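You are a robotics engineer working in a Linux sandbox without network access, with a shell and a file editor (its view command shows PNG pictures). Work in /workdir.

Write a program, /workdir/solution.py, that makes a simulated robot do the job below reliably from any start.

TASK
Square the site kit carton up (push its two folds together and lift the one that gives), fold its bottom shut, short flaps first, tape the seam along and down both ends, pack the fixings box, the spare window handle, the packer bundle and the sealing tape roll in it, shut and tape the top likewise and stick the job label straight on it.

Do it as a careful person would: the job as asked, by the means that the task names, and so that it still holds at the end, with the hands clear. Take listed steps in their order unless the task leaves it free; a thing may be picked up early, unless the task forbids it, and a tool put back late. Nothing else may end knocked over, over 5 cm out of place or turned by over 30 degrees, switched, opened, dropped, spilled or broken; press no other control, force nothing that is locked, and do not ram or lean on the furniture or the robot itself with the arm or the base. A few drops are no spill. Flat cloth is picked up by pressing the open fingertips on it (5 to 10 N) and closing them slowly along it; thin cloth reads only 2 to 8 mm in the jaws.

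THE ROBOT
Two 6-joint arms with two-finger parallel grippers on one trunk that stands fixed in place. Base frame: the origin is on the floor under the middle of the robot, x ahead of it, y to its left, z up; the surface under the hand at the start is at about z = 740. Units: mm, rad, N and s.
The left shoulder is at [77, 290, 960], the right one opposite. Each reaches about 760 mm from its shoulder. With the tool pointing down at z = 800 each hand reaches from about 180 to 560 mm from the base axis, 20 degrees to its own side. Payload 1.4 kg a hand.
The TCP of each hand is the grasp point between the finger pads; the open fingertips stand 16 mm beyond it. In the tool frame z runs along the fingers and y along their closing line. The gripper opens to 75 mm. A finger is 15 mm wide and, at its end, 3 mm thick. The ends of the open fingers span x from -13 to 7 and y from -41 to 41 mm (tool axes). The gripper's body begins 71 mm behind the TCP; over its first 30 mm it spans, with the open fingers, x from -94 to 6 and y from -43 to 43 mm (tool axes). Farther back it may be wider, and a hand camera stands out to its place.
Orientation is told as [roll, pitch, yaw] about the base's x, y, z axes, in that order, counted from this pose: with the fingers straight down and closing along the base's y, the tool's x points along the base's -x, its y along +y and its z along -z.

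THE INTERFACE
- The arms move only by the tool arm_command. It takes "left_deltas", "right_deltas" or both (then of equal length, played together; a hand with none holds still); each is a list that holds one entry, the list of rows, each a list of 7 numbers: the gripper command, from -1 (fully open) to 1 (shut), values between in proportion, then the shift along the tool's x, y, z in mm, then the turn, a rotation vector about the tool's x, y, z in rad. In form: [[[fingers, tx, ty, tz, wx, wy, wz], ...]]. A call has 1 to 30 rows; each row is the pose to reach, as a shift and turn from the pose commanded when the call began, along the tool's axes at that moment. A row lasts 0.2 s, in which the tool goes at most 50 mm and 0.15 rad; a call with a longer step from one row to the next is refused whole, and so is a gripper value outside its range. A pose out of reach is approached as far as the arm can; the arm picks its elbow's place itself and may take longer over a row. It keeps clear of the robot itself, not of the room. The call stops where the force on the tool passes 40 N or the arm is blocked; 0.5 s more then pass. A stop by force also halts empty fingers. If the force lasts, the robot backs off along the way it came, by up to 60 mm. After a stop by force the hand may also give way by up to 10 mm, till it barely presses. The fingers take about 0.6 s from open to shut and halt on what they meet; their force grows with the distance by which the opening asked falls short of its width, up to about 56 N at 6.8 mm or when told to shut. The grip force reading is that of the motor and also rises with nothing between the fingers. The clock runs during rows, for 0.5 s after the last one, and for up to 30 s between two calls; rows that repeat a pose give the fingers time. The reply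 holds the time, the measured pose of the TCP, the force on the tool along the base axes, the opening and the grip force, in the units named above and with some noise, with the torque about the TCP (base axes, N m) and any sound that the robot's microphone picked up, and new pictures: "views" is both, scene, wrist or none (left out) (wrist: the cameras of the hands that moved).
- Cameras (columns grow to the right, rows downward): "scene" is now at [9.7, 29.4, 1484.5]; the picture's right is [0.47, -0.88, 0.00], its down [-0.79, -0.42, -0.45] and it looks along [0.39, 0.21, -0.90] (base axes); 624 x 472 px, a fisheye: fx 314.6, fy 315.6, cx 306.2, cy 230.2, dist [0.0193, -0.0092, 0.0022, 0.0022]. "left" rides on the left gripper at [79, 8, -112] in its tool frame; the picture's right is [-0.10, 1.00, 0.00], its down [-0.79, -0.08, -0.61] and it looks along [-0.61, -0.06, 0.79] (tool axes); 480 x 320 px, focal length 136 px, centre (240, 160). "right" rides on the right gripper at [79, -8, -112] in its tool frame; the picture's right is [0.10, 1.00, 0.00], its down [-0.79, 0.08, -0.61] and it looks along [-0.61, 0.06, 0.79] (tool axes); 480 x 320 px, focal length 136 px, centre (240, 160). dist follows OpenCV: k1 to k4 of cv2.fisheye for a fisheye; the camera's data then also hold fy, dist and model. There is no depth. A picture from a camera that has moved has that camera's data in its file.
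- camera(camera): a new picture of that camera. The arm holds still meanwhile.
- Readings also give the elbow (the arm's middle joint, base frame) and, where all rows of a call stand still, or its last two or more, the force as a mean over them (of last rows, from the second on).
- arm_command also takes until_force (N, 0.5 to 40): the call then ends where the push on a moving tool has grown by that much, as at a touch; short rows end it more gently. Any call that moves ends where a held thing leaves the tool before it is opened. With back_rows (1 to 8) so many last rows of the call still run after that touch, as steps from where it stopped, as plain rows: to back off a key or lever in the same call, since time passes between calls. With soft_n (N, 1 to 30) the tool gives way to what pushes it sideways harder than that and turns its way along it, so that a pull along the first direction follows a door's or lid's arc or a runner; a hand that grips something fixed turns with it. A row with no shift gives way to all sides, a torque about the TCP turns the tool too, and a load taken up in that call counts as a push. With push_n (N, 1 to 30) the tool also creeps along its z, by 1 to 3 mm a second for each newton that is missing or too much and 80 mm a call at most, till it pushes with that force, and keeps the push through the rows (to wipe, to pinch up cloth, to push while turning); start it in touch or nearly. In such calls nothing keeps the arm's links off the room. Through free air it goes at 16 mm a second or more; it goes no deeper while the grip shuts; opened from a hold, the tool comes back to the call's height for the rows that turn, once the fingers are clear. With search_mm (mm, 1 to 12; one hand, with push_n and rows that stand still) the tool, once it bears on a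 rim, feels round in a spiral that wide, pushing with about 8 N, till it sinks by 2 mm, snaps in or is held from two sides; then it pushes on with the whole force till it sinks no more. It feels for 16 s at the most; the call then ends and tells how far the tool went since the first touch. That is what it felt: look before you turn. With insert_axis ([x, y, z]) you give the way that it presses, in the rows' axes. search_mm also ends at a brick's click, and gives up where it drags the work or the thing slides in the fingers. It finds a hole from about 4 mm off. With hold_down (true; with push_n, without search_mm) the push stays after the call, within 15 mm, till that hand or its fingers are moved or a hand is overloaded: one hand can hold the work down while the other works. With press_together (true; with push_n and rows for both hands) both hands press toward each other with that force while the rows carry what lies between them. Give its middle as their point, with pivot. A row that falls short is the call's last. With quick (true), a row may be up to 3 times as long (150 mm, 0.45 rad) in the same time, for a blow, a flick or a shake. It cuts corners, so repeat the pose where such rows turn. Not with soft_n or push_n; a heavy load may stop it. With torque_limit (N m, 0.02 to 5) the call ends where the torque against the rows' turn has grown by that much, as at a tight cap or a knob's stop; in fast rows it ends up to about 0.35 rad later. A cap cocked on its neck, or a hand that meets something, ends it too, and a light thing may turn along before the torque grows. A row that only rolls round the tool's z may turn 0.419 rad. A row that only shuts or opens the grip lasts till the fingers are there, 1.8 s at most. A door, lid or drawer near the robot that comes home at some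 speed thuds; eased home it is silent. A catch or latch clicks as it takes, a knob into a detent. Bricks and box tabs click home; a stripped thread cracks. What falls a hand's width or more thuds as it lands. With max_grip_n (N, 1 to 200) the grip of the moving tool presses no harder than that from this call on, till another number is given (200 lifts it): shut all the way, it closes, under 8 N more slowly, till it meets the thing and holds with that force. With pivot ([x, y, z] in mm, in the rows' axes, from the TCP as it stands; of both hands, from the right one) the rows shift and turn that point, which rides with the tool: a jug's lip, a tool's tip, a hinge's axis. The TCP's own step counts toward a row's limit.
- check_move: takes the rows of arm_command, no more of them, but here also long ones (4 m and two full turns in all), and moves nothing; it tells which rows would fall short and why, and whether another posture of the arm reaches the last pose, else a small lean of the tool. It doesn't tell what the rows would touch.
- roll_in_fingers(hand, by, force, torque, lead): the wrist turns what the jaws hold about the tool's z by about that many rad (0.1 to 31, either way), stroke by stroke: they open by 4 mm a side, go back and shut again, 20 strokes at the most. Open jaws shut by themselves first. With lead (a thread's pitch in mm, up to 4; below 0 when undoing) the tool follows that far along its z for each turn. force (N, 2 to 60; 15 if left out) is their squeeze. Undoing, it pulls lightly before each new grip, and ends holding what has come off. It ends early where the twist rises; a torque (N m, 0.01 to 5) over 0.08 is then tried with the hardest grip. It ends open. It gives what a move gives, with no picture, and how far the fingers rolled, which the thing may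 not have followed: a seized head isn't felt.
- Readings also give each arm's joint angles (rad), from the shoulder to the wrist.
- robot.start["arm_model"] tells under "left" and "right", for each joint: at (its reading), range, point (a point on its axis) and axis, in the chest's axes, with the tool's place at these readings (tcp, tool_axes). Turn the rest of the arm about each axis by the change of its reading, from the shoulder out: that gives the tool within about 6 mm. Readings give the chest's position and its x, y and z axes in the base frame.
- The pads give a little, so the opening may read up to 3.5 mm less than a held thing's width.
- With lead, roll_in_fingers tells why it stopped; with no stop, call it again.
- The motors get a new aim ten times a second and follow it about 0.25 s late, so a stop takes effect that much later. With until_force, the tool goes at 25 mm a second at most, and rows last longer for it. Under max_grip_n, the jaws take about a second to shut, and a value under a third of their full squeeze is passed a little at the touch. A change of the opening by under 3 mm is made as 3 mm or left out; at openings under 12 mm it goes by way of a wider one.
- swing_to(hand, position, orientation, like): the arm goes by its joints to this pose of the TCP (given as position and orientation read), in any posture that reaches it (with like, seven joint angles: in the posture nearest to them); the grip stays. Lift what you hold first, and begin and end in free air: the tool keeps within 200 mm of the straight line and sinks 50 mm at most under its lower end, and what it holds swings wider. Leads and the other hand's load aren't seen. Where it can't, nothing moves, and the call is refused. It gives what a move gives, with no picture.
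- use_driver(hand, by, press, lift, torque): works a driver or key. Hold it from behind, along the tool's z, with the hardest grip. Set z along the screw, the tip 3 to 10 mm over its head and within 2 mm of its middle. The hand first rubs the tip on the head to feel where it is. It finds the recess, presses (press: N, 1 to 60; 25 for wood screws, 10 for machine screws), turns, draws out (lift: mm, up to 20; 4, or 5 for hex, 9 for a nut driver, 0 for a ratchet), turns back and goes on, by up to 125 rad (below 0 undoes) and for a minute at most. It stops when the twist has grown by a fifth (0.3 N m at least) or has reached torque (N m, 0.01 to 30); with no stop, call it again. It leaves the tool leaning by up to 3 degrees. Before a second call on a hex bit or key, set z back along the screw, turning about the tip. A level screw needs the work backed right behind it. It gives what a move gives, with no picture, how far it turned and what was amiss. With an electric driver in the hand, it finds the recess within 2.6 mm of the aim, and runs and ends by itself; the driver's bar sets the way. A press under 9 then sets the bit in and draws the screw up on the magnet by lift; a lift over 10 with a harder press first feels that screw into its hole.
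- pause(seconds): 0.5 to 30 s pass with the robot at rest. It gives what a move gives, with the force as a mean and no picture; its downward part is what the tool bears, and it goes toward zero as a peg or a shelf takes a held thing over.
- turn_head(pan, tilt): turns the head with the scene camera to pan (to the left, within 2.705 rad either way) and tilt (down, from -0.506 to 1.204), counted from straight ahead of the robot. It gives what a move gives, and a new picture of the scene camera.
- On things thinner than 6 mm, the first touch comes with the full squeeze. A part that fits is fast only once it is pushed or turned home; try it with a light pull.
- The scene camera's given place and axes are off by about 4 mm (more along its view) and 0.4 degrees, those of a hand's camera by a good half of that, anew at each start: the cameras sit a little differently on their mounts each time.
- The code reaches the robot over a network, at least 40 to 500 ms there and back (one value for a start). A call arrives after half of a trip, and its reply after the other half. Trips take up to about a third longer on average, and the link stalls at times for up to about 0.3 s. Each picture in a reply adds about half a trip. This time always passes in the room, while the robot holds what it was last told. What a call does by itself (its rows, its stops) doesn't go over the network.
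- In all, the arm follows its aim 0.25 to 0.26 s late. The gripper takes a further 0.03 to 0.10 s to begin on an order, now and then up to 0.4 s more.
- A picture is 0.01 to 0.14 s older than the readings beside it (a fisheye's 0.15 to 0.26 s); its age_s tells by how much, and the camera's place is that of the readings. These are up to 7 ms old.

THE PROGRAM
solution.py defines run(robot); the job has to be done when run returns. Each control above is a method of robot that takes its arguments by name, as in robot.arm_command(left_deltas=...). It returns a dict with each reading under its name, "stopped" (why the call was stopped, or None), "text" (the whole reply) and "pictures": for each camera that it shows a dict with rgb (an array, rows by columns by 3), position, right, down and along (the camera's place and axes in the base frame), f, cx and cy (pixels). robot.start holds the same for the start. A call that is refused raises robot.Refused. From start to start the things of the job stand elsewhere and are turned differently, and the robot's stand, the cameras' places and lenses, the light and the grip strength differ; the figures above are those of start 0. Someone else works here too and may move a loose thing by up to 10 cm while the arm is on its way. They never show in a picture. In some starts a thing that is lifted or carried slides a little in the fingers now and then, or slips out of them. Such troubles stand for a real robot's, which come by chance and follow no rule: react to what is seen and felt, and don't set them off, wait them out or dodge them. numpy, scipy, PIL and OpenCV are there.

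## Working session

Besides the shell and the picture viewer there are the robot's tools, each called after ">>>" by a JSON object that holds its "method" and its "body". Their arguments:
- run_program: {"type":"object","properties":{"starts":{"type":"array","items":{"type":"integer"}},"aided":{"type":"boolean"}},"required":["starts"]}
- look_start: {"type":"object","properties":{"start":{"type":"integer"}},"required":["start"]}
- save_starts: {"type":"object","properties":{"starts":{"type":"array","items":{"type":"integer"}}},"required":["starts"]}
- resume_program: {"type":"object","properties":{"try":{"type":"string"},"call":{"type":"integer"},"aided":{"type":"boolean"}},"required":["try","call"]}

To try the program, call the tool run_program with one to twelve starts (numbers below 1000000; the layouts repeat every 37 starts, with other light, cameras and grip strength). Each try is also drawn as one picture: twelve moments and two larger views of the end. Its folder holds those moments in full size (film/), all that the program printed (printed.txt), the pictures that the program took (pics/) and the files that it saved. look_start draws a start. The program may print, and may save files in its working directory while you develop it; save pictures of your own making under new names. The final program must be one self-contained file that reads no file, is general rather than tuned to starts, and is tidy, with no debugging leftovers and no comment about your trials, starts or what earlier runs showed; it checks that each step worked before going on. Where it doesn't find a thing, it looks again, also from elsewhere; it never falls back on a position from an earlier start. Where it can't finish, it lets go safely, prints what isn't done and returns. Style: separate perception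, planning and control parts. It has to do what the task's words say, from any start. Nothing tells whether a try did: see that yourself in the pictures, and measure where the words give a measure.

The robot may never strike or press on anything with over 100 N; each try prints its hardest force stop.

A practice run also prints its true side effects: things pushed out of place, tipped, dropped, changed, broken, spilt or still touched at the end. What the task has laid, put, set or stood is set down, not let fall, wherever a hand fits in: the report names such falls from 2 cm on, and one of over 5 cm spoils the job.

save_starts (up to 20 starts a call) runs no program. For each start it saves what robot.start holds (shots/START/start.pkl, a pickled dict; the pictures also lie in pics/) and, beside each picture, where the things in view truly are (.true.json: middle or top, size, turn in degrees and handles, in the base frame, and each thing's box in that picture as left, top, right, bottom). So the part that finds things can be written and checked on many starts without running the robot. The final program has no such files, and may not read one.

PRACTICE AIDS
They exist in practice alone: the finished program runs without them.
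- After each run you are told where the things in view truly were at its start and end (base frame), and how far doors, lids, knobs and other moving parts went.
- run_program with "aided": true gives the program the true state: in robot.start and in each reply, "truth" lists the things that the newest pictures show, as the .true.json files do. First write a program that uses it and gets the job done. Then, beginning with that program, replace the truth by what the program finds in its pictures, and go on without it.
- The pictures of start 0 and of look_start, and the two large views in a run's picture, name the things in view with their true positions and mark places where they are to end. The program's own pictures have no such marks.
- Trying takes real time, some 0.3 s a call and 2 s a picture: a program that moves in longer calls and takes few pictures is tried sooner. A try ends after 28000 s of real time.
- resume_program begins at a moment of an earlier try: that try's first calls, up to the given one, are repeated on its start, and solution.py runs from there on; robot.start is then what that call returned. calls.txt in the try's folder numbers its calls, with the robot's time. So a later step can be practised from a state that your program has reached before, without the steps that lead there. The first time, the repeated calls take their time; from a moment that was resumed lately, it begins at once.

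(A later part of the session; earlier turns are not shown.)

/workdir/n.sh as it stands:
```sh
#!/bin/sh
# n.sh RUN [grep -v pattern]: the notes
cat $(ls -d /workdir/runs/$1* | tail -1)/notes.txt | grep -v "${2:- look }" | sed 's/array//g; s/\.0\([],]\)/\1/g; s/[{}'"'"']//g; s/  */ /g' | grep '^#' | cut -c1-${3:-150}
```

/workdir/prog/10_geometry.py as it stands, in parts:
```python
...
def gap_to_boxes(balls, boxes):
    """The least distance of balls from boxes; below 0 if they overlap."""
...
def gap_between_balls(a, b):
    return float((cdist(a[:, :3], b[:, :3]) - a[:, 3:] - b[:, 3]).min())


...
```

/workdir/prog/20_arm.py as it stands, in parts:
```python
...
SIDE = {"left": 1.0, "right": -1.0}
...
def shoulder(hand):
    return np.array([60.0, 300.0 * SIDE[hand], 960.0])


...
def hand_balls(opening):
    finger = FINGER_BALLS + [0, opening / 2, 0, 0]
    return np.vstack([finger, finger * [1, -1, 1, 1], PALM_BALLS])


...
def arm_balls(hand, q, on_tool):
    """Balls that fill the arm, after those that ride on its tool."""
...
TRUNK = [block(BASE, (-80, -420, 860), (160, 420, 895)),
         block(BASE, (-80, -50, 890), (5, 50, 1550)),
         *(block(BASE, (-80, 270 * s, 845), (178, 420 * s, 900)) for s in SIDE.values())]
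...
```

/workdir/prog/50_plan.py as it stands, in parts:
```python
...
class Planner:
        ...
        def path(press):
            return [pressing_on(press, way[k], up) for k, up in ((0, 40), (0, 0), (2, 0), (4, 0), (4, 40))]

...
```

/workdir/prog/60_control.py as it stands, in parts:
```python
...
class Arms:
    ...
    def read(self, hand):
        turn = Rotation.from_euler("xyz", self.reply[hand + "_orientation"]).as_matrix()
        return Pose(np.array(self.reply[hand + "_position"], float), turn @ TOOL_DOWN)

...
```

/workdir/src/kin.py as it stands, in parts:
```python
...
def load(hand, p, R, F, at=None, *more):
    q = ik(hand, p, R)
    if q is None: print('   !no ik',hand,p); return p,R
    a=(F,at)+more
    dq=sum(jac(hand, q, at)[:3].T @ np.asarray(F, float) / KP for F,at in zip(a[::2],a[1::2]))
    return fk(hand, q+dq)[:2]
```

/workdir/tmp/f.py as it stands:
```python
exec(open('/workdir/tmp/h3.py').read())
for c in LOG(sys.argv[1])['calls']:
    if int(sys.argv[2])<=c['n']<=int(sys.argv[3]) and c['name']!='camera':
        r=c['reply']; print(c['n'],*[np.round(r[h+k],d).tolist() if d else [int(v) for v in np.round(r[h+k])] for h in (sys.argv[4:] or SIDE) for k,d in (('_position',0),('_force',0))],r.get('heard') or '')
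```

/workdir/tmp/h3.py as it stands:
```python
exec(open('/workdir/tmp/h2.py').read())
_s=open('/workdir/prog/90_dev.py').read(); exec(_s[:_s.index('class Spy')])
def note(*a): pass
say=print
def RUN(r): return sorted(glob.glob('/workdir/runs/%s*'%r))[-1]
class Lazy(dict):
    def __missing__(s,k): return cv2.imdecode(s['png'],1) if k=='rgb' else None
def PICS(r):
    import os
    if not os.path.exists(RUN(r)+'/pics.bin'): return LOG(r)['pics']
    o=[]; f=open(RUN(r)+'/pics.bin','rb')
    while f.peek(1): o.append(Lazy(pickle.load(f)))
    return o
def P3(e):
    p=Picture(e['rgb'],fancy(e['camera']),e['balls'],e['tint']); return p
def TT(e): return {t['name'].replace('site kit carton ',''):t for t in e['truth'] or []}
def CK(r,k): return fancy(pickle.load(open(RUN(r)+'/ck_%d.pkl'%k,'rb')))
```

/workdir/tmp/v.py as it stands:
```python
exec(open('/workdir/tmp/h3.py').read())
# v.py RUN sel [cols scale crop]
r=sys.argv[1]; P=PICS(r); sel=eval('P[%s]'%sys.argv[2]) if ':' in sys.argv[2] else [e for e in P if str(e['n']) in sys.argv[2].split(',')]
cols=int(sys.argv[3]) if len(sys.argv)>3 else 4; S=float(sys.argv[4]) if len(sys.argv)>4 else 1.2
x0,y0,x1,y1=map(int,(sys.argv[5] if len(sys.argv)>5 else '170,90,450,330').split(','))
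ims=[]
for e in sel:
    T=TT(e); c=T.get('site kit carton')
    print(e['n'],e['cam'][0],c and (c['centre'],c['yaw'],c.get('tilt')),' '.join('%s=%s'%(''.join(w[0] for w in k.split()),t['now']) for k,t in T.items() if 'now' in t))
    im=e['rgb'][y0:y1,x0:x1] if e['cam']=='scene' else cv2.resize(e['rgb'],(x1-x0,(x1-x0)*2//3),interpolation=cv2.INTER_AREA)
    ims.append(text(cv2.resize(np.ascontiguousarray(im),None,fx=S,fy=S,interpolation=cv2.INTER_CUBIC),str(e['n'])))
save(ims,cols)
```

```bash
cd /workdir && cat prog/60_control.py
```

```text
# --------------------------------------------------------------------------------------
# Control
# --------------------------------------------------------------------------------------

Load = namedtuple("Load", "weight centre balls")  # what a hand carries, in its tool's axes
NOTHING = Load(0.0, np.zeros(3), np.zeros((0, 4)))


class Arms:
    """Moves the hands to true poses, making up for their errors and for their softness."""

    def __init__(self, robot):
        self.robot = robot
        self.reply = robot.start
        self.calibration = {hand: Calibration.of(np.zeros(15)) for hand in SIDE}
        self.told = {hand: self.read(hand) for hand in SIDE}
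        self.asked = {hand: min(self.opening(hand), WIDE_OPEN) for hand in SIDE}
        self.load = dict.fromkeys(SIDE, NOTHING)
        self.trim = {hand: np.zeros(3) for hand in SIDE}
        self.unsure = set(SIDE)  # hands whose commanded pose is not known exactly
        self.heard = ""

    def read(self, hand):
        turn = Rotation.from_euler("xyz", self.reply[hand + "_orientation"]).as_matrix()
        return Pose(np.array(self.reply[hand + "_position"], float), turn @ TOOL_DOWN)

    def opening(self, hand):
        return float(self.reply[hand + "_opening"])

    def joints(self, hand):
        return inverse(hand, self.read(hand))

    def pose(self, hand):
        return self.calibration[hand].tool(hand, self.joints(hand))

    def tip(self, hand):
        return point(self.pose(hand), *FINGERTIP)

    def on_tool(self, hand):
        return np.vstack([self.load[hand].balls, hand_balls(max(self.opening(hand), 0.0))])

    def balls(self, hand):
        return arm_balls(hand, inverse(hand, self.pose(hand)), self.on_tool(hand))

    def sag(self, hand, pose):
        weight, centre, _ = self.load[hand]
        return give(hand, inverse(hand, pose), point(pose, *centre)) @ (weight * UP)

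    def felt(self, hand, at):
        """The force that the tool puts on something at a point, from how its joints give way."""
        pose = self.pose(hand)
        bent = inverse(hand, self.told[hand]) - self.joints(hand) - self.sag(hand, pose)
        return np.linalg.lstsq(give(hand, inverse(hand, pose), at) / FRICTION[:, None],
                               bent / FRICTION, rcond=None)[0]

    def order(self, hand, aim):
        """The pose to command for an aim."""
        q = self.calibration[hand].readings(hand, Pose(aim.pose.p + self.trim[hand], aim.pose.R))
        q += self.sag(hand, aim.pose) + give(hand, inverse(hand, aim.pose), aim.point) @ aim.force
        return forward(hand, within_limits(q))

    def play(self, rows, **options):
        for first in range(0, len(rows), 30):
            part, deltas = rows[first:first + 30], {}
            for hand in part[0]:
                p, R = self.told[hand]
                deltas[hand + "_deltas"] = [[[1 - 2 * self.asked[hand] / WIDE_OPEN,
                                              *(R.T @ (row[hand].p - p)).tolist(),
                                              *turn_between(R, row[hand].R).tolist()] for row in part]]
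            self.reply = self.robot.arm_command(**deltas, **options)
            self.told.update(part[-1])
            self.heard += " " + str(self.reply.get("heard") or "")
            if self.reply["stopped"]:
                self.give_up(SIDE, self.reply["stopped"])
            for hand in SIDE:
                short = [str(self.reply[key]) for key in self.reply if f"{hand} hand out of reach" in key]
                if short:
                    note('short',hand,short)
                    self.unsure.add(hand)
                    if max(map(float, re.findall(r"short by ([\d.]+)", short[0])), default=0) > 14:
                        self.give_up([hand], f"the {hand} hand falls short: {short[0]}")

    def give_up(self, hands, complaint):
        """The robot has not gone where these hands were told to."""
        self.told.update({hand: self.read(hand) for hand in hands})
        self.unsure.update(hands)
        raise Trouble(complaint)

    def move(self, step=20.0, turn=0.1, stay=0, **paths):
        """Takes each hand through its list of aims, in straight lines and in step with the other."""
        last, rows = dict(self.told), []
        for k in range(max(len(path) for path in paths.values())):
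            goal = {hand: self.order(hand, path[min(k, len(path) - 1)]) for hand, path in paths.items()}
            count = math.ceil(max(max(np.linalg.norm(goal[hand].p - last[hand].p) / step,
                                      np.linalg.norm(turn_between(last[hand].R, goal[hand].R)) / turn, 1)
                                  for hand in goal))
            rows += [{hand: reachable(hand, blend(last[hand], goal[hand], n / count)) for hand in goal}
                     for n in range(1, count + 1)]
            last.update(goal)
        self.play(rows + rows[-1:] * stay)

    def reached(self, hand, aim):
        """Where the point of the tool is that the aim is about."""
        return point(self.pose(hand), *aim.pose.R.T @ (aim.point - aim.pose.p))

    def settle(self, hand, aim, tries=4, tolerance=1.5, against=None, step=6.0):
        """Goes to an aim and trims out what friction leaves, but not along the way it pushes."""
        against = unit(aim.force) if aim.force.any() else against
        for _ in range(tries):
            self.move(step, 0.05, 1, **{hand: [aim]})
            miss = aim.point - self.reached(hand, aim)
            if against is not None:
                miss -= (miss @ against) * against
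            if np.linalg.norm(miss) < tolerance:
                break
            self.trim[hand] = np.clip(self.trim[hand] + np.clip(0.6 * miss, -6, 6), -25, 25)
        return self.reached(hand, aim)

    def feel(self, hand, aim, way, far, step=4.0):
        """Steps from an aim along a way until the tool no longer follows; gives where that is."""
        last, slow = None, 0
        for distance in np.arange(8, far + 16, step):
            here = self.settle(hand, aim.shifted(distance * way), 1, 0.0, way)
            slow = slow + 1 if last is not None and (here - last) @ way < 0.3 * step else 0
            if slow == 2:
                return here
            last = here
        raise Trouble(f"the {hand} hand feels nothing where it should")

    def wait(self, seconds):
        self.reply = self.robot.pause(seconds=seconds)

    def relax(self):
        """Stops pushing."""
        for hand in SIDE:
            self.trim[hand] = np.zeros(3)
        self.move(8.0, **{hand: [Aim(self.pose(hand))] for hand in SIDE})

    def fingers(self, force=200.0, **openings):
        if any(abs(self.asked[hand] - opening) > 1 for hand, opening in openings.items()):
            self.asked.update(openings)
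            self.play([{hand: self.told[hand] for hand in openings}] * 7, max_grip_n=force)

    def travel(self, hand, goal, boxes):
        """Goes by the joints to a pose, keeping clear of the boxes and of the other arm."""
        self.trim[hand] = np.zeros(3)
        here = within_limits(inverse(hand, self.pose(hand)))
        way = route(hand, here, within_limits(inverse(hand, goal)), self.on_tool(hand), boxes,
                    self.balls(OTHER[hand]))
        if way is None:
            raise Trouble(f"the {hand} hand finds no free way")
        path = []
        for q in way:
            count = int(np.abs(q - here).max() / 0.11) + 2
            shares = [*np.linspace(0, 1, count + 1)[1:-1], 1 - 0.4 / count, 1]
            path += [Aim(forward(hand, here + (q - here) * share)) for share in shares]
            here = q
        self.move(25.0 if self.load[hand].weight else 45.0, 0.14, 1, **{hand: path})

    def swing(self, hand, goal):
        """Lets the robot find the way, which also makes the commanded pose known exactly."""
        pose = self.order(hand, Aim(goal))
        self.reply = self.robot.swing_to(
            hand=hand, position=pose.p.tolist(), like=np.insert(inverse(hand, pose), 2, 0.0).tolist(),
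            orientation=Rotation.from_matrix(pose.R @ TOOL_DOWN).as_euler("xyz").tolist())
        self.told[hand] = pose
        self.unsure.discard(hand)

    def at_rest(self, hand):
        return np.linalg.norm(self.pose(hand).p - resting(hand).p) < 40

    def rest(self, boxes, hands=tuple(SIDE)):
        for hand in hands:
            if not self.at_rest(hand):
                self.travel(hand, resting(hand), boxes)
            if hand in self.unsure:
                self.swing(hand, resting(hand))


class Eyes:
    """Takes pictures, with the cameras' places set right."""

    AHEAD = -0.12

    def __init__(self, robot, arms):
        self.robot, self.arms = robot, arms
        self.tints, self.pan, self.head_error = {}, None, {}

    def take(self, name):
        data = self.robot.camera(camera=name)["pictures"][name]
        camera = Camera.of(data)
        balls = np.vstack([self.arms.balls(hand) for hand in SIDE])
        given = camera.pose
        if name in SIDE:
            camera.pose = compose(compose(self.arms.pose(name), seen_from(self.arms.read(name), given)),
                                  self.arms.calibration[name].mount)
        away = np.linalg.norm(balls[:, :3] - camera.pose.p, axis=1) > balls[:, 3] + 60
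        picture = Picture(data["rgb"], camera, balls[away], self.tints.get(name))
        self.tints[name] = picture.tint
        return picture, given

    def wrist(self, hand):
        return self.take(hand)[0]

    def sighting(self, hand):
        picture, given = self.take(hand)
        return picture, self.arms.joints(hand), seen_from(self.arms.read(hand), given)

    def head(self, pan=AHEAD):
        if pan != self.pan:
            self.robot.turn_head(pan=pan, tilt=1.05)
            self.pan = pan
        picture, given = self.take("scene")
        picture.camera = picture.camera.at(compose(given, self.head_error or BASE))
        return picture

    def bench(self):
        """Finds the bench, and by it the head camera's error."""
        for pan in (self.AHEAD, -0.5, 0.3):
            picture = self.head(pan)
            given = picture.camera.pose
            bench, fit = find_bench(picture)
            if fits(fit):
                self.head_error = seen_from(given, picture.camera.pose)
                return bench
        raise Trouble("the bench is not seen")
```

View /workdir/tmp/m.png

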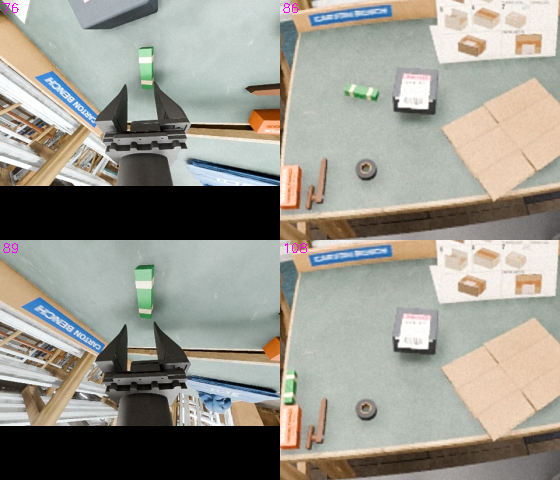

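```bash
cd /workdir && cat prog/20_arm.py
```

```text
# --------------------------------------------------------------------------------------
# Model of the robot
# --------------------------------------------------------------------------------------

SIDE = {"left": 1.0, "right": -1.0}
OTHER = {"left": "right", "right": "left"}
LIMITS = np.array([[-2.583, 3.019], [-1.536, 2.059], [0.45, 3.054],
                   [-1.536, 1.536], [0.035, 3.107], [-2.059, 2.059]])
STIFFNESS = np.array([80.0, 80.0, 80.0, 10.0, 10.0, 10.0])  # N m per rad
UPPER_ARM, FOREARM, ELBOW_OFFSET, WRIST_LINK = 264.0, 245.0, 60.0, 74.0
WRIST_TO_TCP = np.array([44.0, 0.0, 166.3])
FINGERTIP = np.array([-3.0, 0.0, 16.0])
WIDE_OPEN = 75.0
FRICTION = np.array([10.0, 22.0, 20.0, 18.0, 14.0, 10.0])  # the joints' dead bands, in mrad


def shoulder(hand):
    return np.array([60.0, 300.0 * SIDE[hand], 960.0])


def inverse(hand, pose):
    """Joint angles for a pose; the elbow's angle passes its limit if the pose is too far off."""
    x, z = pose.R[:, 0], pose.R[:, 2]
    wrist = pose.p - pose.R @ WRIST_TO_TCP - shoulder(hand)
    swing = math.atan2(wrist[1], wrist[0])
    out = np.array([math.cos(swing), math.sin(swing), 0.0])
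    aside = math.asin(max(-1.0, min(1.0, z[1] * out[0] - z[0] * out[1])))
    pitch = math.atan2(-z[2], z @ out)
    if pitch < -2:
        pitch += 2 * math.pi
    r = math.hypot(wrist[0], wrist[1]) - 20.0 - WRIST_LINK * math.cos(pitch)
    h = wrist[2] + WRIST_LINK * math.sin(pitch)
    a, b = UPPER_ARM, math.hypot(FOREARM, ELBOW_OFFSET)
    d = min(max(math.hypot(r, h), 20.0), a + b - 0.01)
    lift = math.atan2(r, h) - math.acos((a * a + d * d - b * b) / (2 * a * d))
    elbow = (math.pi - math.acos((a * a + b * b - d * d) / (2 * a * b))
             + math.atan2(ELBOW_OFFSET, FOREARM))
    flex = pitch - (lift + elbow - math.pi / 2)
    elbow -= max(0.0, math.hypot(r, h) - d) / 200
    unrolled = -math.sin(pitch) * out - math.cos(pitch) * UP
    roll = math.atan2(cross(unrolled, x) @ z, unrolled @ x)
    s = SIDE[hand]
    return np.array([-s * swing, lift, elbow, flex, math.pi / 2 + s * aside, -s * roll])


def chain(hand, q):
    """The tool's pose, and a point on and the direction of each joint's axis."""
    s = SIDE[hand]
    out = np.array([math.cos(q[0]), -s * math.sin(q[0]), 0.0])
    across = np.array([-out[1], out[0], 0.0])

    def way(pitch):
        return math.cos(pitch) * out - math.sin(pitch) * UP

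    fore = q[1] + q[2] - math.pi / 2
    pitch, aside, roll = fore + q[3], s * (q[4] - math.pi / 2), -s * q[5]
    root = shoulder(hand) + 20.0 * out
    elbow = root + UPPER_ARM * way(q[1] - math.pi / 2)
    flexor = elbow + FOREARM * way(fore) + ELBOW_OFFSET * way(fore - math.pi / 2)
    wrist = flexor + WRIST_LINK * way(pitch)
    z = math.cos(aside) * way(pitch) + math.sin(aside) * across
    unrolled = way(pitch + math.pi / 2)
    x = math.cos(roll) * unrolled + math.sin(roll) * cross(z, unrolled)
    R = np.array([x, cross(z, x), z]).T
    points = np.array([shoulder(hand), root, elbow, flexor, wrist, wrist])
    axes = np.array([-s * UP, across, across, across, -s * unrolled, -s * z])
    return Pose(wrist + R @ WRIST_TO_TCP, R), points, axes


def resting(hand):
    return Pose(np.array([130.0, 570.0 * SIDE[hand], 1010.0]), about_z(75 * SIDE[hand]) @ TOOL_DOWN)


def forward(hand, q):
    return chain(hand, q)[0]


def joint_margin(q):
    return float(np.minimum(q - LIMITS[:, 0], LIMITS[:, 1] - q).min())


def within_limits(q):
    return np.clip(q, LIMITS[:, 0] + 0.015, LIMITS[:, 1] - 0.015)


def reachable(hand, pose):
    """The pose itself, or a near one that keeps inside the joints' limits."""
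    q = inverse(hand, pose)
    return pose if joint_margin(q) > 0.01 else forward(hand, within_limits(q))


def give(hand, q, at):
    """How far each joint gives way, per newton along each axis, when the tool pushes at a point."""
    _, points, axes = chain(hand, q)
    return np.cross(axes, at - points) / 1000 / STIFFNESS[:, None]


class Calibration(namedtuple("Calibration", "joints shift mount")):
    """What has to be added to an arm's joint readings, to its place and to its camera's pose."""

    SPREAD = np.array([0.03] * 6 + [6.0, 5.0, 3.0] + [2.0] * 3 + [0.004] * 3)

    @classmethod
    def of(cls, values):
        return cls(values[:6], values[6:9], Pose(values[9:12], rotation(values[12:])))

    def tool(self, hand, q):
        p, R = forward(hand, q + self.joints)
        return Pose(p + self.shift, R)

    def readings(self, hand, pose):
        return inverse(hand, Pose(pose.p - self.shift, pose.R)) - self.joints


FINGER_BALLS = np.array([(-3, 1, 11, 5), (-8, 2, 4, 6), (1, 2, 2, 5), (-13, 3, -8, 9), (-2, 3, -9, 8),
                         (-22, 5, -22, 12), (-6, 5, -23, 11), (-42, 8, -38, 15), (-10, 8, -42, 15),
                         (-70, 8, -56, 14)], float)
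PALM_BALLS = np.array([(x, y, -80, 22) for x in (-16, -44, -72) for y in (-21, 21)]
                      + [(-44, 0, z, 31) for z in (-115, -140, -165)]
                      + [(90, 0, -120, 16), (62, 0, -118, 7), (38, 0, -116, 7), (14, 0, -114, 9)],
                      float)


def hand_balls(opening):
    finger = FINGER_BALLS + [0, opening / 2, 0, 0]
    return np.vstack([finger, finger * [1, -1, 1, 1], PALM_BALLS])


def carried_by(pose, balls):
    return np.hstack([pose.p + balls[:, :3] @ pose.R.T, balls[:, 3:]])


def arm_balls(hand, q, on_tool):
    """Balls that fill the arm, after those that ride on its tool."""
    pose, (_, root, elbow, flexor, wrist, _), axes = chain(hand, q)
    back, link = SIDE[hand] * axes[4], unit(wrist - flexor)
    offset = cross(unit(flexor - elbow), axes[1])
    balls = [(*wrist + back * d - link * e, r)
             for d, e, r in ((35, 0, 32), (60, 0, 31), (60, 35, 28), (35, 60, 30), (0, 74, 40))]
    balls += [(*elbow + (flexor - elbow) * t + offset * 30 * (1 - t), r)
              for t, r in zip(np.linspace(0, 0.85, 7), (58, 52, 42, 36, 34, 34, 34))]
    balls += [(*root + (elbow - root) * t, r)
              for t, r in zip(np.linspace(0.2, 0.85, 5), (45, 42, 42, 45, 52))]
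    return np.vstack([carried_by(pose, on_tool), balls])


BASE = Pose(np.zeros(3), np.eye(3))
TRUNK = [block(BASE, (-80, -420, 860), (160, 420, 895)),
         block(BASE, (-80, -50, 890), (5, 50, 1550)),
         *(block(BASE, (-80, 270 * s, 845), (178, 420 * s, 900)) for s in SIDE.values())]


def gap_to_body(hand, balls):
    """Of an arm's balls from the trunk, and of its hand and wrist from its own shoulder."""
    joint = np.array([[*shoulder(hand) + 18 * X, 68.0]])
    return min(gap_to_boxes(balls[:-10], TRUNK), gap_between_balls(balls[:-12], joint))
```

```bash
cd /workdir && ./n.sh 076_start211 'find ' 200 | sed -n 3,14p; python3 tmp/f.py 076_start211 66 104 right | tr '\n' ';'; python3 tmp/v.py 076_start211 0:0 1 1 2>/dev/null; python3 - <<'E'
exec(open('/workdir/tmp/h3.py').read())
print([(e['n'],e['cam']) for e in PICS('076_start211')])
E
```

```text
#30 look [(leaf, [768, -300, 0]), (cart, [359, -253, -86]), (tape, [523, -670, 1]), (labe, [587, 52, 19]), (fixi, [446, 174, -6]), (wind, [560, -180, 16]), (pack, [354, 25, 9]), (seal, [263, 150, -0])
#33 confirm fixings box left [ 0. -1.4 -0.2] [] 1.00 84
#38 grip fixings box 49.40 [ 0.5 -0.9 -0.8]
#47 set 49.40 [0.5 0.7 1.4]
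#51 look [(leaf, [768, -300, 0]), (cart, [359, -253, -86]), (tape, [523, -670, 1]), (labe, [588, 52, 18]), (wind, [560, -180, 16]), (pack, [355, 25, 9]), (seal, [263, 150, -0]), (fixi, [294, 333, 3])]
#54 confirm window handle right [-7.1 1.6 0.6] [] 0.84 101
#59 grip window handle 15.40 [ 1.1 -0. 0.3]
#69 short right ["row 1 (row 1: the arm would meet the robots body; short by 4.0 mm and 0.0 rad)"]
#70 short right ["row 1 (row 1: the arm would meet the robots body; short by 3.0 mm and 0.017 rad)"]
#71 short right ["row 1 (row 1: the arm would meet the robots body; short by 4.0 mm and 0.017 rad)"]
#71 caught [-0.5 -1. 16.4]
#77 short right ["row 8 (row 8: the arm would meet the robots body; short by 3.0 mm and 0.0 rad)"]
66 [313, 234, 806] [1, 1, -1] ;67 [315, 240, 794] [0, -1, 0] ;68 [314, 236, 785] [2, 2, -1] ;69 [314, 236, 785] [0, 2, 0] ;70 [314, 236, 785] [1, 2, -2] ;71 [314, 236, 785] [2, 1, -1] ;72 [323, 248, 860] [0, -3, -2] ;73 [318, 243, 853] [2, 3, -1] ;74 [316, 241, 848] [2, 5, -2] ;75 [316, 244, 836] [2, 3, -1] ;76 [313, 236, 824] [2, 3, -2] ;77 [312, 236, 822] [-1, -1, -1] ;78 [314, 236, 822] [-1, -2, -1] ;79 [314, 236, 822] [-1, -1, -1] ;80 [319, 241, 889] [0, 1, -2] ;81 [318, 240, 888] [2, 4, -1] ;82 [316, 240, 882] [-1, -1, -2] ;83 [318, 247, 882] [1, 0, -1] ;84 [314, 247, 879] [0, -2, -1] ;85 [313, 244, 855] [0, -1, 0] ;86 [312, 241, 841] [-1, -1, 0] ;87 [311, 236, 828] [-1, -6, 0] ;88 [313, 240, 893] [0, 1, -1] ;89 [320, 250, 981] [1, 2, -2] ;90 [578, -156, 879] [-3, 0, 0] ;91 [580, -154, 864] [0, 0, -1] ;92 [580, -154, 864] [0, 0, -1] ;93 [574, -154, 854] [-2, 0, 1] ;94 [570, -158, 845] [0, 0, 0] ;95 [573, -158, 825] [0, 0, 0] ;96 [569, -164, 819] [0, 0, 0] ;97 [561, -163, 796] [-1, 0, -1] ;98 [556, -164, 785] [-2, 0, 0] ;99 [554, -164, 773] [-3, -1,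 -1] ;100 [555, -164, 773] [-2, 0, 1] ;101 [570, -172, 834] [0, 0, -1] ;102 [103, -555, 901] [-1, 1, -1] ;103 [113, -568, 1011] [0, 1, -2] ;[(4, 'scene'), (5, 'scene'), (7, 'left'), (9, 'left'), (11, 'left'), (13, 'left'), (15, 'left'), (19, 'right'), (21, 'right'), (23, 'right'), (25, 'right'), (27, 'right'), (30, 'scene'), (33, 'left'), (51, 'scene'), (54, 'right'), (104, 'scene'), (107, 'right'), (129, 'scene'), (132, 'left'), (150, 'scene'), (153, 'left'), (170, 'scene')]
```

```bash
cd /workdir && cat prog/45_moves.py
```

```text
# --------------------------------------------------------------------------------------
# Planning: how the hands work on the things
# --------------------------------------------------------------------------------------

NO_FORCE = np.zeros(3)


class Aim(namedtuple("Aim", "pose force at", defaults=[NO_FORCE, None])):
    """A pose of the tool in which it pushes with a force at a point, by default at the TCP."""

    @property
    def point(self):
        return self.pose.p if self.at is None else self.at

    def shifted(self, by):
        return Aim(Pose(self.pose.p + by, self.pose.R), self.force, self.point + by)


def touching(frame, place, along, closing, force=NO_FORCE, contact=FINGERTIP):
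    """The aim that brings a point of the tool to a place; all but that point are in the frame."""
    R, at = frame.R @ tool_axes(along, closing), point(frame, *place)
    return Aim(Pose(at - R @ contact, R), frame.R @ force, at)


def both(aim, values):
    """A path for each hand, with one aim for each of the values."""
    return {hand: [aim(hand, value) for value in values] for hand in SIDE}


# Squaring up: the left fingertips stop the fold that stays, the right ones lift the other.

FLAT_FOLDS = {"left": -LENGTH / 2 * X, "right": (LENGTH / 2 + WIDTH) * X}


def at_fold(hand, frame, place, push=0.0, down=0.0):
    s = SIDE[hand]
    return touching(frame, place, leaning(35 if s > 0 else -12, 6), -X, (s * push, 0, -down))


def before_fold(hand, lying):
    angle = lying.angles[0] if hand == "right" and lying.angles[0] >= 12 else 0
    aim = opening_up(hand, lying.frame, FLAT_FOLDS[hand] - 22 * SIDE[hand] * X, angle)
    return Aim(raised(aim.pose, 0 if angle else 50))


def opening_up(hand, frame, start, angle):
    """The aim when the walls stand at an angle; start is where the fingertips met their fold."""
    def by_angle(*pairs):
        return np.interp(angle, pairs[::2], pairs[1::2])

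    wall, normal = np.array([cos(angle), 0, sin(angle)]), np.array([-sin(angle), 0, cos(angle)])
    force = by_angle(0, 1, 55, 4) * normal - by_angle(0, 18, 10, 16, 30, 9, 60, 6, 105, 5, 145, 2) * wall
    if hand == "right":
        return touching(frame, start + WIDTH * (wall - X),
                        leaning(by_angle(30, -12, 100, 25), by_angle(30, 6, 100, 24)), -X, force,
                        FINGERTIP + by_angle(20, 0, 70, 20) * np.array([0, 0.42, -1]))
    return touching(frame, start + max(angle - 100, 0) * np.array([-4, 0, 2.5]),
                    leaning(by_angle(40, 35, 90, 50), 7), -X,
                    (-force[0], 0, -4) if angle <= 100 else NO_FORCE)


# Moving the open carton, which a squeeze would skew: the left hand pinches a long bottom flap,
# turned in the flap's plane. Where it can't come level with the flap, it starts at a slant.

FlapHold = namedtuple("FlapHold", "carton spot turn slant")


def by_the_flap(hold, share, back=0.0, weight=0.0):
    """The aim at a share of the way from where the carton lies or stands to standing at the spot."""
    start, lying = hold.carton.spot, 90.0 * (hold.carton.kind is LYING)
    if lying:
        start = Spot(*point(hold.carton.frame, WIDTH * cos(hold.carton.angles[0]), 0, 0)[:2], start.yaw)
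    tipped = np.interp(share, (0, 0.7), (lying, 0))
    height = (TO_SIDE * sin(tipped) + TO_FLAP_EDGES * cos(tipped)
              + np.interp(share, (0.1, 0.3, 0.8, 1), (0, 25, 25, 0)))
    level = pose_of(between(start, hold.spot, np.interp(share, (0.2, 0.8), (0, 1))), TABLE + height)
    slanted = level.R @ about_x(min(tipped, lying - hold.slant) if lying else 0)
    pinched = point(level, *about_x(tipped) @ (0, (WIDTH + CARD) / 2, HEIGHT / 2 + FLAP - 20))
    return Aim(Pose(pinched + back * slanted @ UP, slanted @ tool_axes(leaning(hold.turn, 0), Y)),
               weight * UP, level.p)


# Turning over and carrying: the carton hangs between the two shut grippers' tips and swings
# about them. A pivot is a frame between the tips, with its y axis towards the left hand.

Hold = namedtuple("Hold", "start end half lift sweep pitches", defaults=[0.0, None])
CARTON_WEIGHT, SQUEEZE = 2.0, 8.5
SWEEP = 60.0  # how far the tools pitch along with a carton that swings


def clamping(hand, pivot, half, pitch, squeeze=0.0, bear=0.0):
    s = SIDE[hand]
    return touching(pivot, s * half * Y, (cos(pitch), -0.85 * s, -sin(pitch)), Y, (0, -s * squeeze, bear))


def swinging(hand, hold, share, squeeze=0.0):
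    """The aim at a share of the way from lifting the carton to setting it down."""
    top = hold.end.p[2] + hold.lift
    pivot = blend(hold.start, hold.end, np.interp(share, (0.1, 0.75), (0, 1)))
    pivot.p[2] = np.interp(share, (0, 0.5 if hold.sweep else 0.15, 0.75, 1),
                           (hold.start.p[2], top, top, hold.end.p[2]))
    pitch = hold.pitches[hand] + np.interp(share, (0.1, 0.7), (0, hold.sweep))
    return clamping(hand, pivot, hold.half, pitch, squeeze,
                    np.interp(share, (0, 0.1, 0.9, 1), (0, 1, 1, -1)) * CARTON_WEIGHT / 2 * (squeeze > 0))


def beside(hand, hold, at_end=False):
    """A fingertip's width from the carton, before the hold or after it."""
    return clamping(hand, hold[at_end], hold.half + 28, hold.pitches[hand] + at_end * hold.sweep)


def pivot_in(thing, place, turn=0.0):
    return compose(thing.frame, Pose(np.array(place, float), about_z(turn)))


BALANCE = 12.0  # from the walls' middle towards the open flaps, once the bottom is shut


def tipping_on_end(carton, spot):
    return Hold(pivot_in(carton, (-70, 0, TO_FLAP_EDGES - BALANCE)),
                pivot_in(Thing(ON_END, spot), (-BALANCE, 0, TO_END + 70)),
                TO_SIDE, 41.0, SWEEP)


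def tipping_upright(carton, spot):
    lever = BALANCE + 32
    return Hold(pivot_in(carton, (-lever, 0, TO_END)), pose_of(spot, TABLE + TO_SHUT_FACE + lever),
                TO_SIDE, 68.0, SWEEP)


def carrying(carton, spot, by_ends):
    """The upright carton, which may be packed, is slid."""
    place, turn = (0, 0, WALL_MIDDLE[carton.kind] + 25), 90 if by_ends else 0
    return Hold(pivot_in(carton, place, turn), pivot_in(carton.moved(spot), place, turn),
                TO_END if by_ends else TO_SIDE, 0.0 if carton.kind is UPRIGHT else 10.0)


# Folding the flaps, both of a pair at once so that the pushes cancel out.

OVERBEND = {UPSIDE_DOWN: 150.0, UPRIGHT: 142.0}  # the short flaps spring back by two fifths of this


def on_short_flap(hand, carton, angle, push=0.0, gap=0.0):
    """The open tube stands across, so that the pads' ends can push: they don't slide, which
    would let it skew. Later the left hand has the near flap, the right hand the far one."""
    end, share = -SIDE[hand] * X, min(angle / 135, 1)
    along, face = flap_axes(end, angle)
    place = (LENGTH / 2 * end + (SHORT_HINGE - HEIGHT / 2) * UP + (CARD + 1.5 + gap) * face
             + np.interp(angle, (45, 120), (58, 47)) * along)
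    if carton.kind is UPSIDE_DOWN:
        tilt = np.interp(angle, (0, 60, 150), (38, 30, 12))
        return touching(rim(carton), place - 28 * Y, leaning(SIDE[hand] * tilt, 5), -X, -push * face)
    if hand == "left":
        return touching(rim(carton), place, leaning(40 - 23 * share, 0), Y, -push * face,
                        (-9, 0, 16))
    return touching(rim(carton), place + 22 * min(2 * share, 1) * Y, leaning(-10 * share, 35 - 11 * share),
                    heading(180 + 45 * share), -push * face)


# A long flap's new crease is stiff and then gives way suddenly, so that the carton would slide
# off between two pushes. Each is first broken by a hand that pinches the flap and bears down.

Crease = namedtuple("Crease", "hand side turn")
CREASED, CREASE_REST, LONG_FLAP_REST = 48.0, 22.0, 53.0


def creasing(crease, carton, angle, back=0.0, down=0.0):
    along, face = flap_axes(crease.side * Y, angle)
    place = crease.side * WIDTH / 2 * Y + CARD / 2 * face + (FLAP - 20 + back) * along
    aim = touching(rim(carton), place, sin(crease.turn) * X - cos(crease.turn) * along,
                   crease.side * face, contact=np.zeros(3))
    return Aim(aim.pose, -down * UP, rim(carton).p)


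def on_long_flap(hand, carton, angle, push=0.0, gap=0.0):
    side = SIDE[hand] * Y
    along, face = flap_axes(side, angle)
    place = WIDTH / 2 * side - 10 * X + (CARD + 1.5 + gap) * face + np.interp(angle, (30, 90), (58, 55)) * along
    return touching(rim(carton), place, leaning(20, -SIDE[hand] * 35), Y, -push * face)


def astride_seam(carton, up=0.0, down=0.0):
    """The left hand's open fingertips, one on each long flap."""
    return touching(rim(carton), (0, 0, CARD + up), leaning(45, 0), Y, -down * UP, (5, 0, 16))


def beside_seam(carton, up=0.0, down=0.0):
    return touching(rim(carton), (0, 52, CARD + up), leaning(10, -50), Y, -down * UP)


# Taping: the gun's roller runs up the far end, along the seam and down the near end.

ROLLER, ROLLER_RADIUS = np.array([141.5, -50.5, 29.0]), 12.0
TAPING_GRASP = Pose(np.array([-55.0, -16.5, 26.0]), tool_axes(leaning(15, 0), -Y))


def with_roller(carton, place, slope, force=NO_FORCE):
    """The roller's middle at a place in the rim's frame, the handle at a slope above the seam."""
    nose = np.array([cos(slope), 0, -sin(slope)])
    gun = np.array([nose, cross(-Y, nose), -Y]).T
    tool = compose(Pose(np.array(place, float) - gun @ ROLLER, gun), TAPING_GRASP)
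    return Aim(compose(rim(carton), tool), rim(carton).R @ force, point(rim(carton), *place))


def seam_slope(x):
    return float(np.interp(x, (-55, 78), (43, 84)))


# Picking things up. For each: its width, where it may be gripped, how far the fingertips stay
# above its base, how far the jaws may lean, the hardest grip that it takes, and its weight.

Grip = namedtuple("Grip", "width xs y above lean force weight")
GRIPS = {FIXINGS: Grip(50.0, (0, -18, 18, -36, 36), 0.0, 7.0, 16.0, 20.0, 1.5),
         HANDLE: Grip(13.0, (18, 36, 52), -7.0, 3.0, 24.0, 45.0, 1.5),
         BUNDLE: Grip(29.0, (0, -18, 18, -34, 34), 0.0, 7.0, 18.0, 25.0, 0.6),
         ROLL: Grip(54.0, (0,), 0.0, 6.0, 0.0, 18.0, 0.4),
         GUN: Grip(23.0, (-62,), -16.5, 10.0, 45.0, 200.0, 5.3)}


HOVER = 60.0


def above(pose, height):
    """Over a pose. High up, a tool that points straight down is pitched out to spare the wrist."""
    pitch = np.interp(height, (HOVER, 150), (0, 16)) if abs(pose.R[2, 0]) < 0.1 else 0
    return Pose(pose.p + height * UP, pose.R @ about_y(-pitch))


@functools.cache
def grasps(kind, loose=False):
    """Poses of the tool in a thing's frame, the most upright and central first. Loose ones
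    reach farther, but the thing may shift as the jaws close."""
    grip, found = GRIPS[kind], []
    tilts = (0, -15, 15, -30, 30, -45, 45, -60, 60) if loose else (0, -9, 9, -18, 18, -28, 28, -40, 40)
    leans = np.linspace(-grip.lean, grip.lean, 2 * math.ceil(grip.lean / 12) + 1) if loose else (0,)
    for tilt, lean in sorted(itertools.product(tilts, leans), key=lambda pair: abs(pair[0]) + 3 * abs(pair[1])):
        for x, turn in itertools.product(grip.xs, (0, 180)):
            R = about_x(lean) @ about_y(tilt) @ about_z(turn) @ TOOL_DOWN
            lowest = min((R @ (edge, side * grip.width / 2, 16))[2] for edge in (-13, 7) for side in (-1, 1))
            found.append(Pose(np.array([x, grip.y, grip.above - lowest]), R))
    return found


# What lies in the carton has to stay below or between the swings of the short flaps. For each
# thing: places along the carton, the place across it, the height above its floor, and the step
# across that takes it away from what it is likeliest to catch on.

FLOOR = 2 * CARD + 0.5
Berth = namedtuple("Berth", "xs across height aside")
BERTHS = {FIXINGS: Berth((0,), -32, 0, 3), HANDLE: Berth((-25, -16), 22, 0, 5),
          BUNDLE: Berth((40, 46), 46, 0, -3), ROLL: Berth((0, 8, -8), -22, 32, 4)}


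def berths(carton, kind):
    """Frames for setting a thing down, tipped so that the gripper leans away from the flap."""
    xs, across, height, _ = BERTHS[kind]
    return [compose(carton.frame, Pose(np.array([x, across, FLOOR + height + GRIPS[kind].width / 2 * sin(lean)]),
                                       about_x(math.copysign(lean, across))))
            for lean in ((0,) if kind is HANDLE else (8, 12, 16)) for x in xs]


# Dragging: shut fingertips press on a thing, pitched away from the shoulder, and slide it.

Press = namedtuple("Press", "hand place pitch roll")


def pressing_on(press, spot, up=0.0, down=0.0):
    place = point(pose_of(spot), *press.place) + up * UP
    out = heading(bearing(place - shoulder(press.hand)))
    return touching(BASE, place, sin(press.pitch) * out - cos(press.pitch) * UP, press.roll * out, -down * UP)


def press_places(thing, spot):
    """Where hands may press on a thing: both for the flat carton, so that it can be turned."""
    if thing.kind is not LYING:
        grip, top = GRIPS[thing.kind], max(points[:, 2].max() for _, points in thing.kind.build())
        return [{hand: (x, grip.y, top)} for hand in SIDE for x in grip.xs]
    yaw, middle = (thing.spot.yaw + spot.yaw) / 2, np.array([WIDTH / 2, 0, 2 * CARD])
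    return [{hand: np.clip(middle + SIDE[hand] * half * heading(90 - yaw + skew) - near * heading(-yaw),
                           (-95, -105, 0), (245, 105, 9)) for hand in SIDE}
            for half, near, skew in ((125, 0, 0), (150, 20, 0), (165, 40, 10), (165, 40, 25), (125, 40, -20))]


# Labelling: one hand pinches the label's free end and lays it, the other presses it on.

Pinch = namedtuple("Pinch", "hand turn roll place")
LABEL_PEEL = ((0, 0, 10), (0, 16, 10), (7, 46, 10), (7, 96, 10))  # along, up, tilt
LABEL_LAY = ((9, 80, 5), (9, 45, 5), (6, 30, 12), (2, 16, 20), (0, 8, 26))


def label_frame(feeder):
    return pose_of(feeder.spot, TABLE + FEEDER_HEIGHT)


# On either long flap, half way along it, and either way round, in the rim's frame.
LABEL_PLACES = [Pose(np.array([0, y, CARD]), about_z(yaw)) for y in (33, -33) for yaw in (0, 180)]


def pinching(pinch, frame, x, up, tilt, back=0.0):
    """The jaws above and below the free end of a label that would lie in that frame."""
    along = cos(tilt) * heading(pinch.turn) - sin(tilt) * UP
    place = np.array([x - LABEL_LENGTH / 2, -22 * sin(pinch.turn), up]) - back * along
    return touching(frame, place, along, pinch.roll * UP, contact=np.zeros(3))


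def on_label(hand, carton, label, x, up=0.0, down=0.0):
    place = rim(carton).R.T @ (point(label, x, 0, up) - rim(carton).p)
    return touching(rim(carton), place, leaning(8, -35 * SIDE[hand]), Y, -down * UP)
```

```bash
cd /workdir && cat tmp/h3.py; sed -n 1,150p prog/50_plan.py
```

```text
exec(open('/workdir/tmp/h2.py').read())
_s=open('/workdir/prog/90_dev.py').read(); exec(_s[:_s.index('class Spy')])
def note(*a): pass
say=print
def RUN(r): return sorted(glob.glob('/workdir/runs/%s*'%r))[-1]
class Lazy(dict):
    def __missing__(s,k): return cv2.imdecode(s['png'],1) if k=='rgb' else None
def PICS(r):
    import os
    if not os.path.exists(RUN(r)+'/pics.bin'): return LOG(r)['pics']
    o=[]; f=open(RUN(r)+'/pics.bin','rb')
    while f.peek(1): o.append(Lazy(pickle.load(f)))
    return o
def P3(e):
    p=Picture(e['rgb'],fancy(e['camera']),e['balls'],e['tint']); return p
def TT(e): return {t['name'].replace('site kit carton ',''):t for t in e['truth'] or []}
def CK(r,k): return fancy(pickle.load(open(RUN(r)+'/ck_%d.pkl'%k,'rb')))
# --------------------------------------------------------------------------------------
# Planning: free ways, places and grasps
# --------------------------------------------------------------------------------------

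def boxes_of(things):
    return [box for thing in things for box in thing.boxes()]


def bench_top(leeway=0.0):
    return [block(BASE, (190, -1200, TABLE - 200), (1200, 1200, TABLE - leeway))]


def clearance(hand, q, on_tool, boxes, other_arm=None):
    balls = arm_balls(hand, q, on_tool)
    gaps = [gap_to_boxes(balls, boxes), gap_to_body(hand, balls)]
    if other_arm is not None:
        gaps.append(gap_between_balls(balls, other_arm))
    return min(gaps)


def route(hand, start, goal, on_tool, boxes, other_arm, margin=30.0):
    """Joint angles to pass through on a free way from start to goal, or None."""
    def room(q):
        return clearance(hand, q, on_tool, boxes, other_arm)

    ends = [(q, room(q) - 3) for q in (start, goal)]

    def free(a, b):
        count = int(np.abs(b - a).max() / 0.05) + 2
        for t in sorted(np.linspace(0, 1, count), key=lambda t: abs(t - 0.5)):
            q = a + (b - a) * t
            if room(q) < min(margin, *(gap + 40 * np.abs(q - end).max() for end, gap in ends)):
                return False
        return True

    def drawn_back(q, up, back):
        p, R = forward(hand, q)
        return np.clip(inverse(hand, Pose(p + up * UP - back * R[:, 2], R)), *(LIMITS + (0.05, -0.05)).T)

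    if free(start, goal):
        return [goal]
    trees = [[[end]] for end in (start, goal)]
    for tree, end in zip(trees, (start, goal)):
        for up, back in ((50, 0), (0, 50), (120, 0), (60, 80), (200, 40)):
            if free(end, drawn_back(end, up, back)):
                tree.append([end, drawn_back(end, up, back)])
    for out, home in itertools.product(*trees):
        if free(out[-1], home[-1]):
            return out[1:] + home[::-1]
    chance = np.random.default_rng(0)
    for n in range(500):
        grown, other = trees[n % 2], trees[1 - n % 2]
        q = start + (goal - start) * chance.random() + chance.normal(size=6) * (0.25 + n / 800)
        way = min(grown, key=lambda way: np.linalg.norm(way[-1] - q))
        if joint_margin(q) > 0.05 and free(way[-1], q):
            grown.append(way + [q])
            for back in sorted(other, key=lambda way: np.linalg.norm(way[-1] - q))[:3]:
                if free(q, back[-1]):
                    out, home = (grown[-1], back) if n % 2 == 0 else (back, grown[-1])
                    return out[1:] + home[::-1]
    return None


def viewpoints(hand):
    """Poses above the bench, in postures like those of the work, for calibrating a hand."""
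    s = SIDE[hand]
    return [Pose(np.array([x, y * s, z]), about_z(yaw * s) @ about_y(-pitch) @ about_x(-lean * s)
                 @ TOOL_DOWN @ about_z(roll * s))
            for x, y, z, yaw, pitch, lean, roll in ((370, 330, 930, -70, 0, 0, 0),
                                                    (330, 150, 940, -10, -10, 0, 0),
                                                    (420, 60, 930, 10, 10, 45, -15),
                                                    (500, 130, 920, -20, 40, 0, -80),
                                                    (470, 200, 920, -10, 35, 0, 85))]


SHUT_HAND = hand_balls(0.0)


def merit(paths, boxes=(), on_tool=SHUT_HAND, room=25.0):
    """1 or more if the hands can follow their paths with ease, 0 or less if they can't."""
    postures, ease = [], math.inf
    for hand, path in paths.items():
        for aim in path:
            postures.append((hand, inverse(hand, aim.pose)))
            ease = min(ease, joint_margin(postures[-1][1]) / 0.15)
            if ease <= 0:
                return ease
    return min(ease, *(clearance(hand, q, on_tool, boxes) / room for hand, q in postures))


def choose(options, merits, enough=1.0):
    """The first option whose merits are all enough, else the one whose worst merit is best."""
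    best = Choice(0.0, None)
    for option in options:
        worst = math.inf
        for value in merits(option):
            worst = min(worst, value)
            if worst <= best.merit:
                break
        if worst > best.merit:
            best = Choice(worst, option)
        if best.merit >= enough:
            break
    return best


def first_good(choices, enough):
    return choose(choices, lambda choice: [choice.merit], enough).option or Choice(0.0, None)


def arms_apart(left, right):
    return min(gap_between_balls(*(arm_balls(hand, inverse(hand, aim.pose), SHUT_HAND)
                                   for hand, aim in zip(SIDE, aims))) for aims in zip(left, right))


def joined(*parts):
    return {hand: [aim for paths in parts for aim in paths.get(hand, ())] for hand in SIDE}


def carried(thing, grasp):
    """The balls of a thing as they ride on a tool that holds it."""
    return carried_by(seen_from(grasp, BASE), thing.moved(Spot(0, 0, 0)).balls() - (0, 0, TABLE, 0))


def squaring_paths(flat):
    def aim(hand, angle):
        return opening_up(hand, flat.frame, FLAT_FOLDS[hand] - 15 * SIDE[hand] * X * (angle == 0), angle)
    return both(aim, (0, 30, 60, 100, 120, 143))


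def hold_path(hand, hold):
    return ([swinging(hand, hold, share) for share in (0.7, 0, 0.5, 1)]
            + [beside(hand, hold), beside(hand, hold, True)])


def fit_hold(hold, boxes):
    """The hold with the pitch that suits each hand best."""
    def merits(hand):
        return lambda pitch: [merit({hand: hold_path(hand, hold._replace(pitches={hand: pitch}))},
                                    boxes, room=15)]

    pitches = {}
    for hand in SIDE:
        tried = (45, 30, 60, 15, 75) if hold.sweep else (65, 50, 80, 35, 95, 20, 110)
        pitches[hand] = choose(tried, merits(hand))
        if pitches[hand].option is None:
            return Choice(0.0, None)
    return Choice(min(choice.merit for choice in pitches.values()),
                  hold._replace(pitches={hand: choice.option for hand, choice in pitches.items()}))
```

```bash
cd /workdir && cat > tmp/body.py <<'E'
exec(open('/workdir/tmp/h3.py').read())
import os
rows=[]
for r in sorted(glob.glob('/workdir/runs/07[0-9]*'))+sorted(glob.glob('/workdir/runs/06[5-9]*'))+sorted(glob.glob('/workdir/runs/0[89]*')):
    if not os.path.exists(r+'/log.pkl'): continue
    for c in pickle.load(open(r+'/log.pkl','rb'))['calls']:
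        R=c['reply']
        for h in SIDE:
            q=np.delete(np.array(R[h+'_joint angles']),2)
            k=[str(R[x]) for x in R if h+' hand out of reach' in x]
            b=arm_balls(h,q,hand_balls(20))
            rows.append((os.path.basename(r),c['n'],h,q,bool(k and 'body' in k[0]),gap_to_boxes(b[:-10],TRUNK),gap_between_balls(b[:-12],np.array([[*shoulder(h)+18*X,68.0]])),gap_to_boxes(b[-12:],TRUNK[1:2]),R[h+'_position'],R[h+'_elbow'],c['stack'][2:5]))
for x in rows:
    if x[4]: print(x[0],x[1],x[2],x[3].round(2).tolist(),'%.0f %.0f %.0f'%x[5:8],np.round(x[8]),np.round(x[9]),x[10][-1])
print('fine:')
for k in (5,6,7):
    for x in sorted([x for x in rows if not x[4]],key=lambda x:x[k])[:3]: print(k,x[0],x[1],x[2],x[3].round(2).tolist(),'%.0f %.0f %.0f'%x[5:8],np.round(x[8]),x[10][-1])
E
python3 tmp/body.py
```

```text
075_start150 114 right [1.24, 1.22, 0.82, 0.73, 2.29, 1.32] 34 401 82 [324. 229. 778.] [ 147.  -47. 1051.] move_thing:2319
075_start171 404 right [2.4, -1.35, 2.7, 0.69, 2.79, -0.25] 73 -32 237 [ 111. -130. 1039.] [ 235. -460. 1019.] go:2635
076_start187 96 right [1.16, 1.14, 0.93, 0.74, 2.03, 1.32] 21 391 98 [319. 211. 772.] [ 163.  -61. 1069.] move_thing:2415
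076_start211 69 right [1.19, 1.23, 0.72, 0.83, 2.02, 1.22] 8 407 94 [314. 236. 785.] [ 161.  -51. 1049.] set_down:2037
076_start211 70 right [1.19, 1.23, 0.72, 0.83, 2.02, 1.22] 8 407 94 [314. 236. 785.] [ 161.  -51. 1049.] set_down:2037
076_start211 71 right [1.19, 1.23, 0.72, 0.83, 2.02, 1.22] 8 407 94 [314. 236. 785.] [ 161.  -51. 1049.] set_down:2037
076_start211 77 right [1.2, 1.04, 0.97, 0.65, 2.04, 1.24] -6 387 91 [312. 236. 822.] [ 151.  -70. 1094.] set_down:2037
076_start211 78 right [1.19, 1.04, 0.97, 0.66, 2.04, 1.24] -5 387 91 [314. 236. 822.] [ 151.  -70. 1094.] set_down:2037
076_start211 79 right [1.19, 1.04, 0.97, 0.66, 2.04, 1.24] -5 387 91 [314. 236. 822.] [ 151.  -70. 1094.] set_down:2037
076_start211 87 right [1.2, 1.0, 1.04, 0.61, 2.06, 1.25] -9 381 88 [311. 236. 828.] [ 147.  -74. 1103.] set_down:2037
066_start3 368 right [0.74, 0.04, 2.96, -1.04, 1.84, 0.51] 19 8 174 [320. -92. 864.] [  82. -279. 1224.] shift:2283
fine:
5 074_start3 811 left [1.08, 0.71, 2.42, -1.48, 2.34, -1.41] -11 142 111 [386.   2. 895.] attempt:2556
5 074_start3 810 left [1.08, 0.69, 2.43, -1.47, 2.34, -1.41] -9 141 110 [386.   3. 899.] attempt:2556
5 076_start211 86 right [1.21, 0.98, 1.04, 0.6, 2.06, 1.25] -8 381 86 [312. 241. 841.] set_down:2037
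6 075_start171 405 right [2.41, -1.34, 2.68, 0.65, 2.84, -0.29] 81 -27 237 [ 116. -132. 1051.] attempt:2561
6 075_start157 1020 right [1.52, -0.84, 3.01, -0.46, 2.0, -0.63] 16 -2 197 [167. -39. 980.] tape:2483
6 075_start157 1018 right [1.52, -0.84, 3.01, -0.46, 2.0, -0.63] 17 -2 197 [167. -38. 981.] go:2635
7 075_start157 130 left [1.45, 0.37, 2.3, -0.74, 2.18, -1.06] 21 176 51 [ 241. -130.  930.] shift:2331
7 075_start157 132 left [1.44, 0.38, 2.3, -0.76, 2.18, -1.07] 19 176 53 [ 244. -130.  927.] move_by_the_flap:2049
7 075_start157 134 left [1.44, 0.39, 2.31, -0.77, 2.18, -1.07] 16 174 54 [ 246. -128.  923.] move_by_the_flap:2049
```

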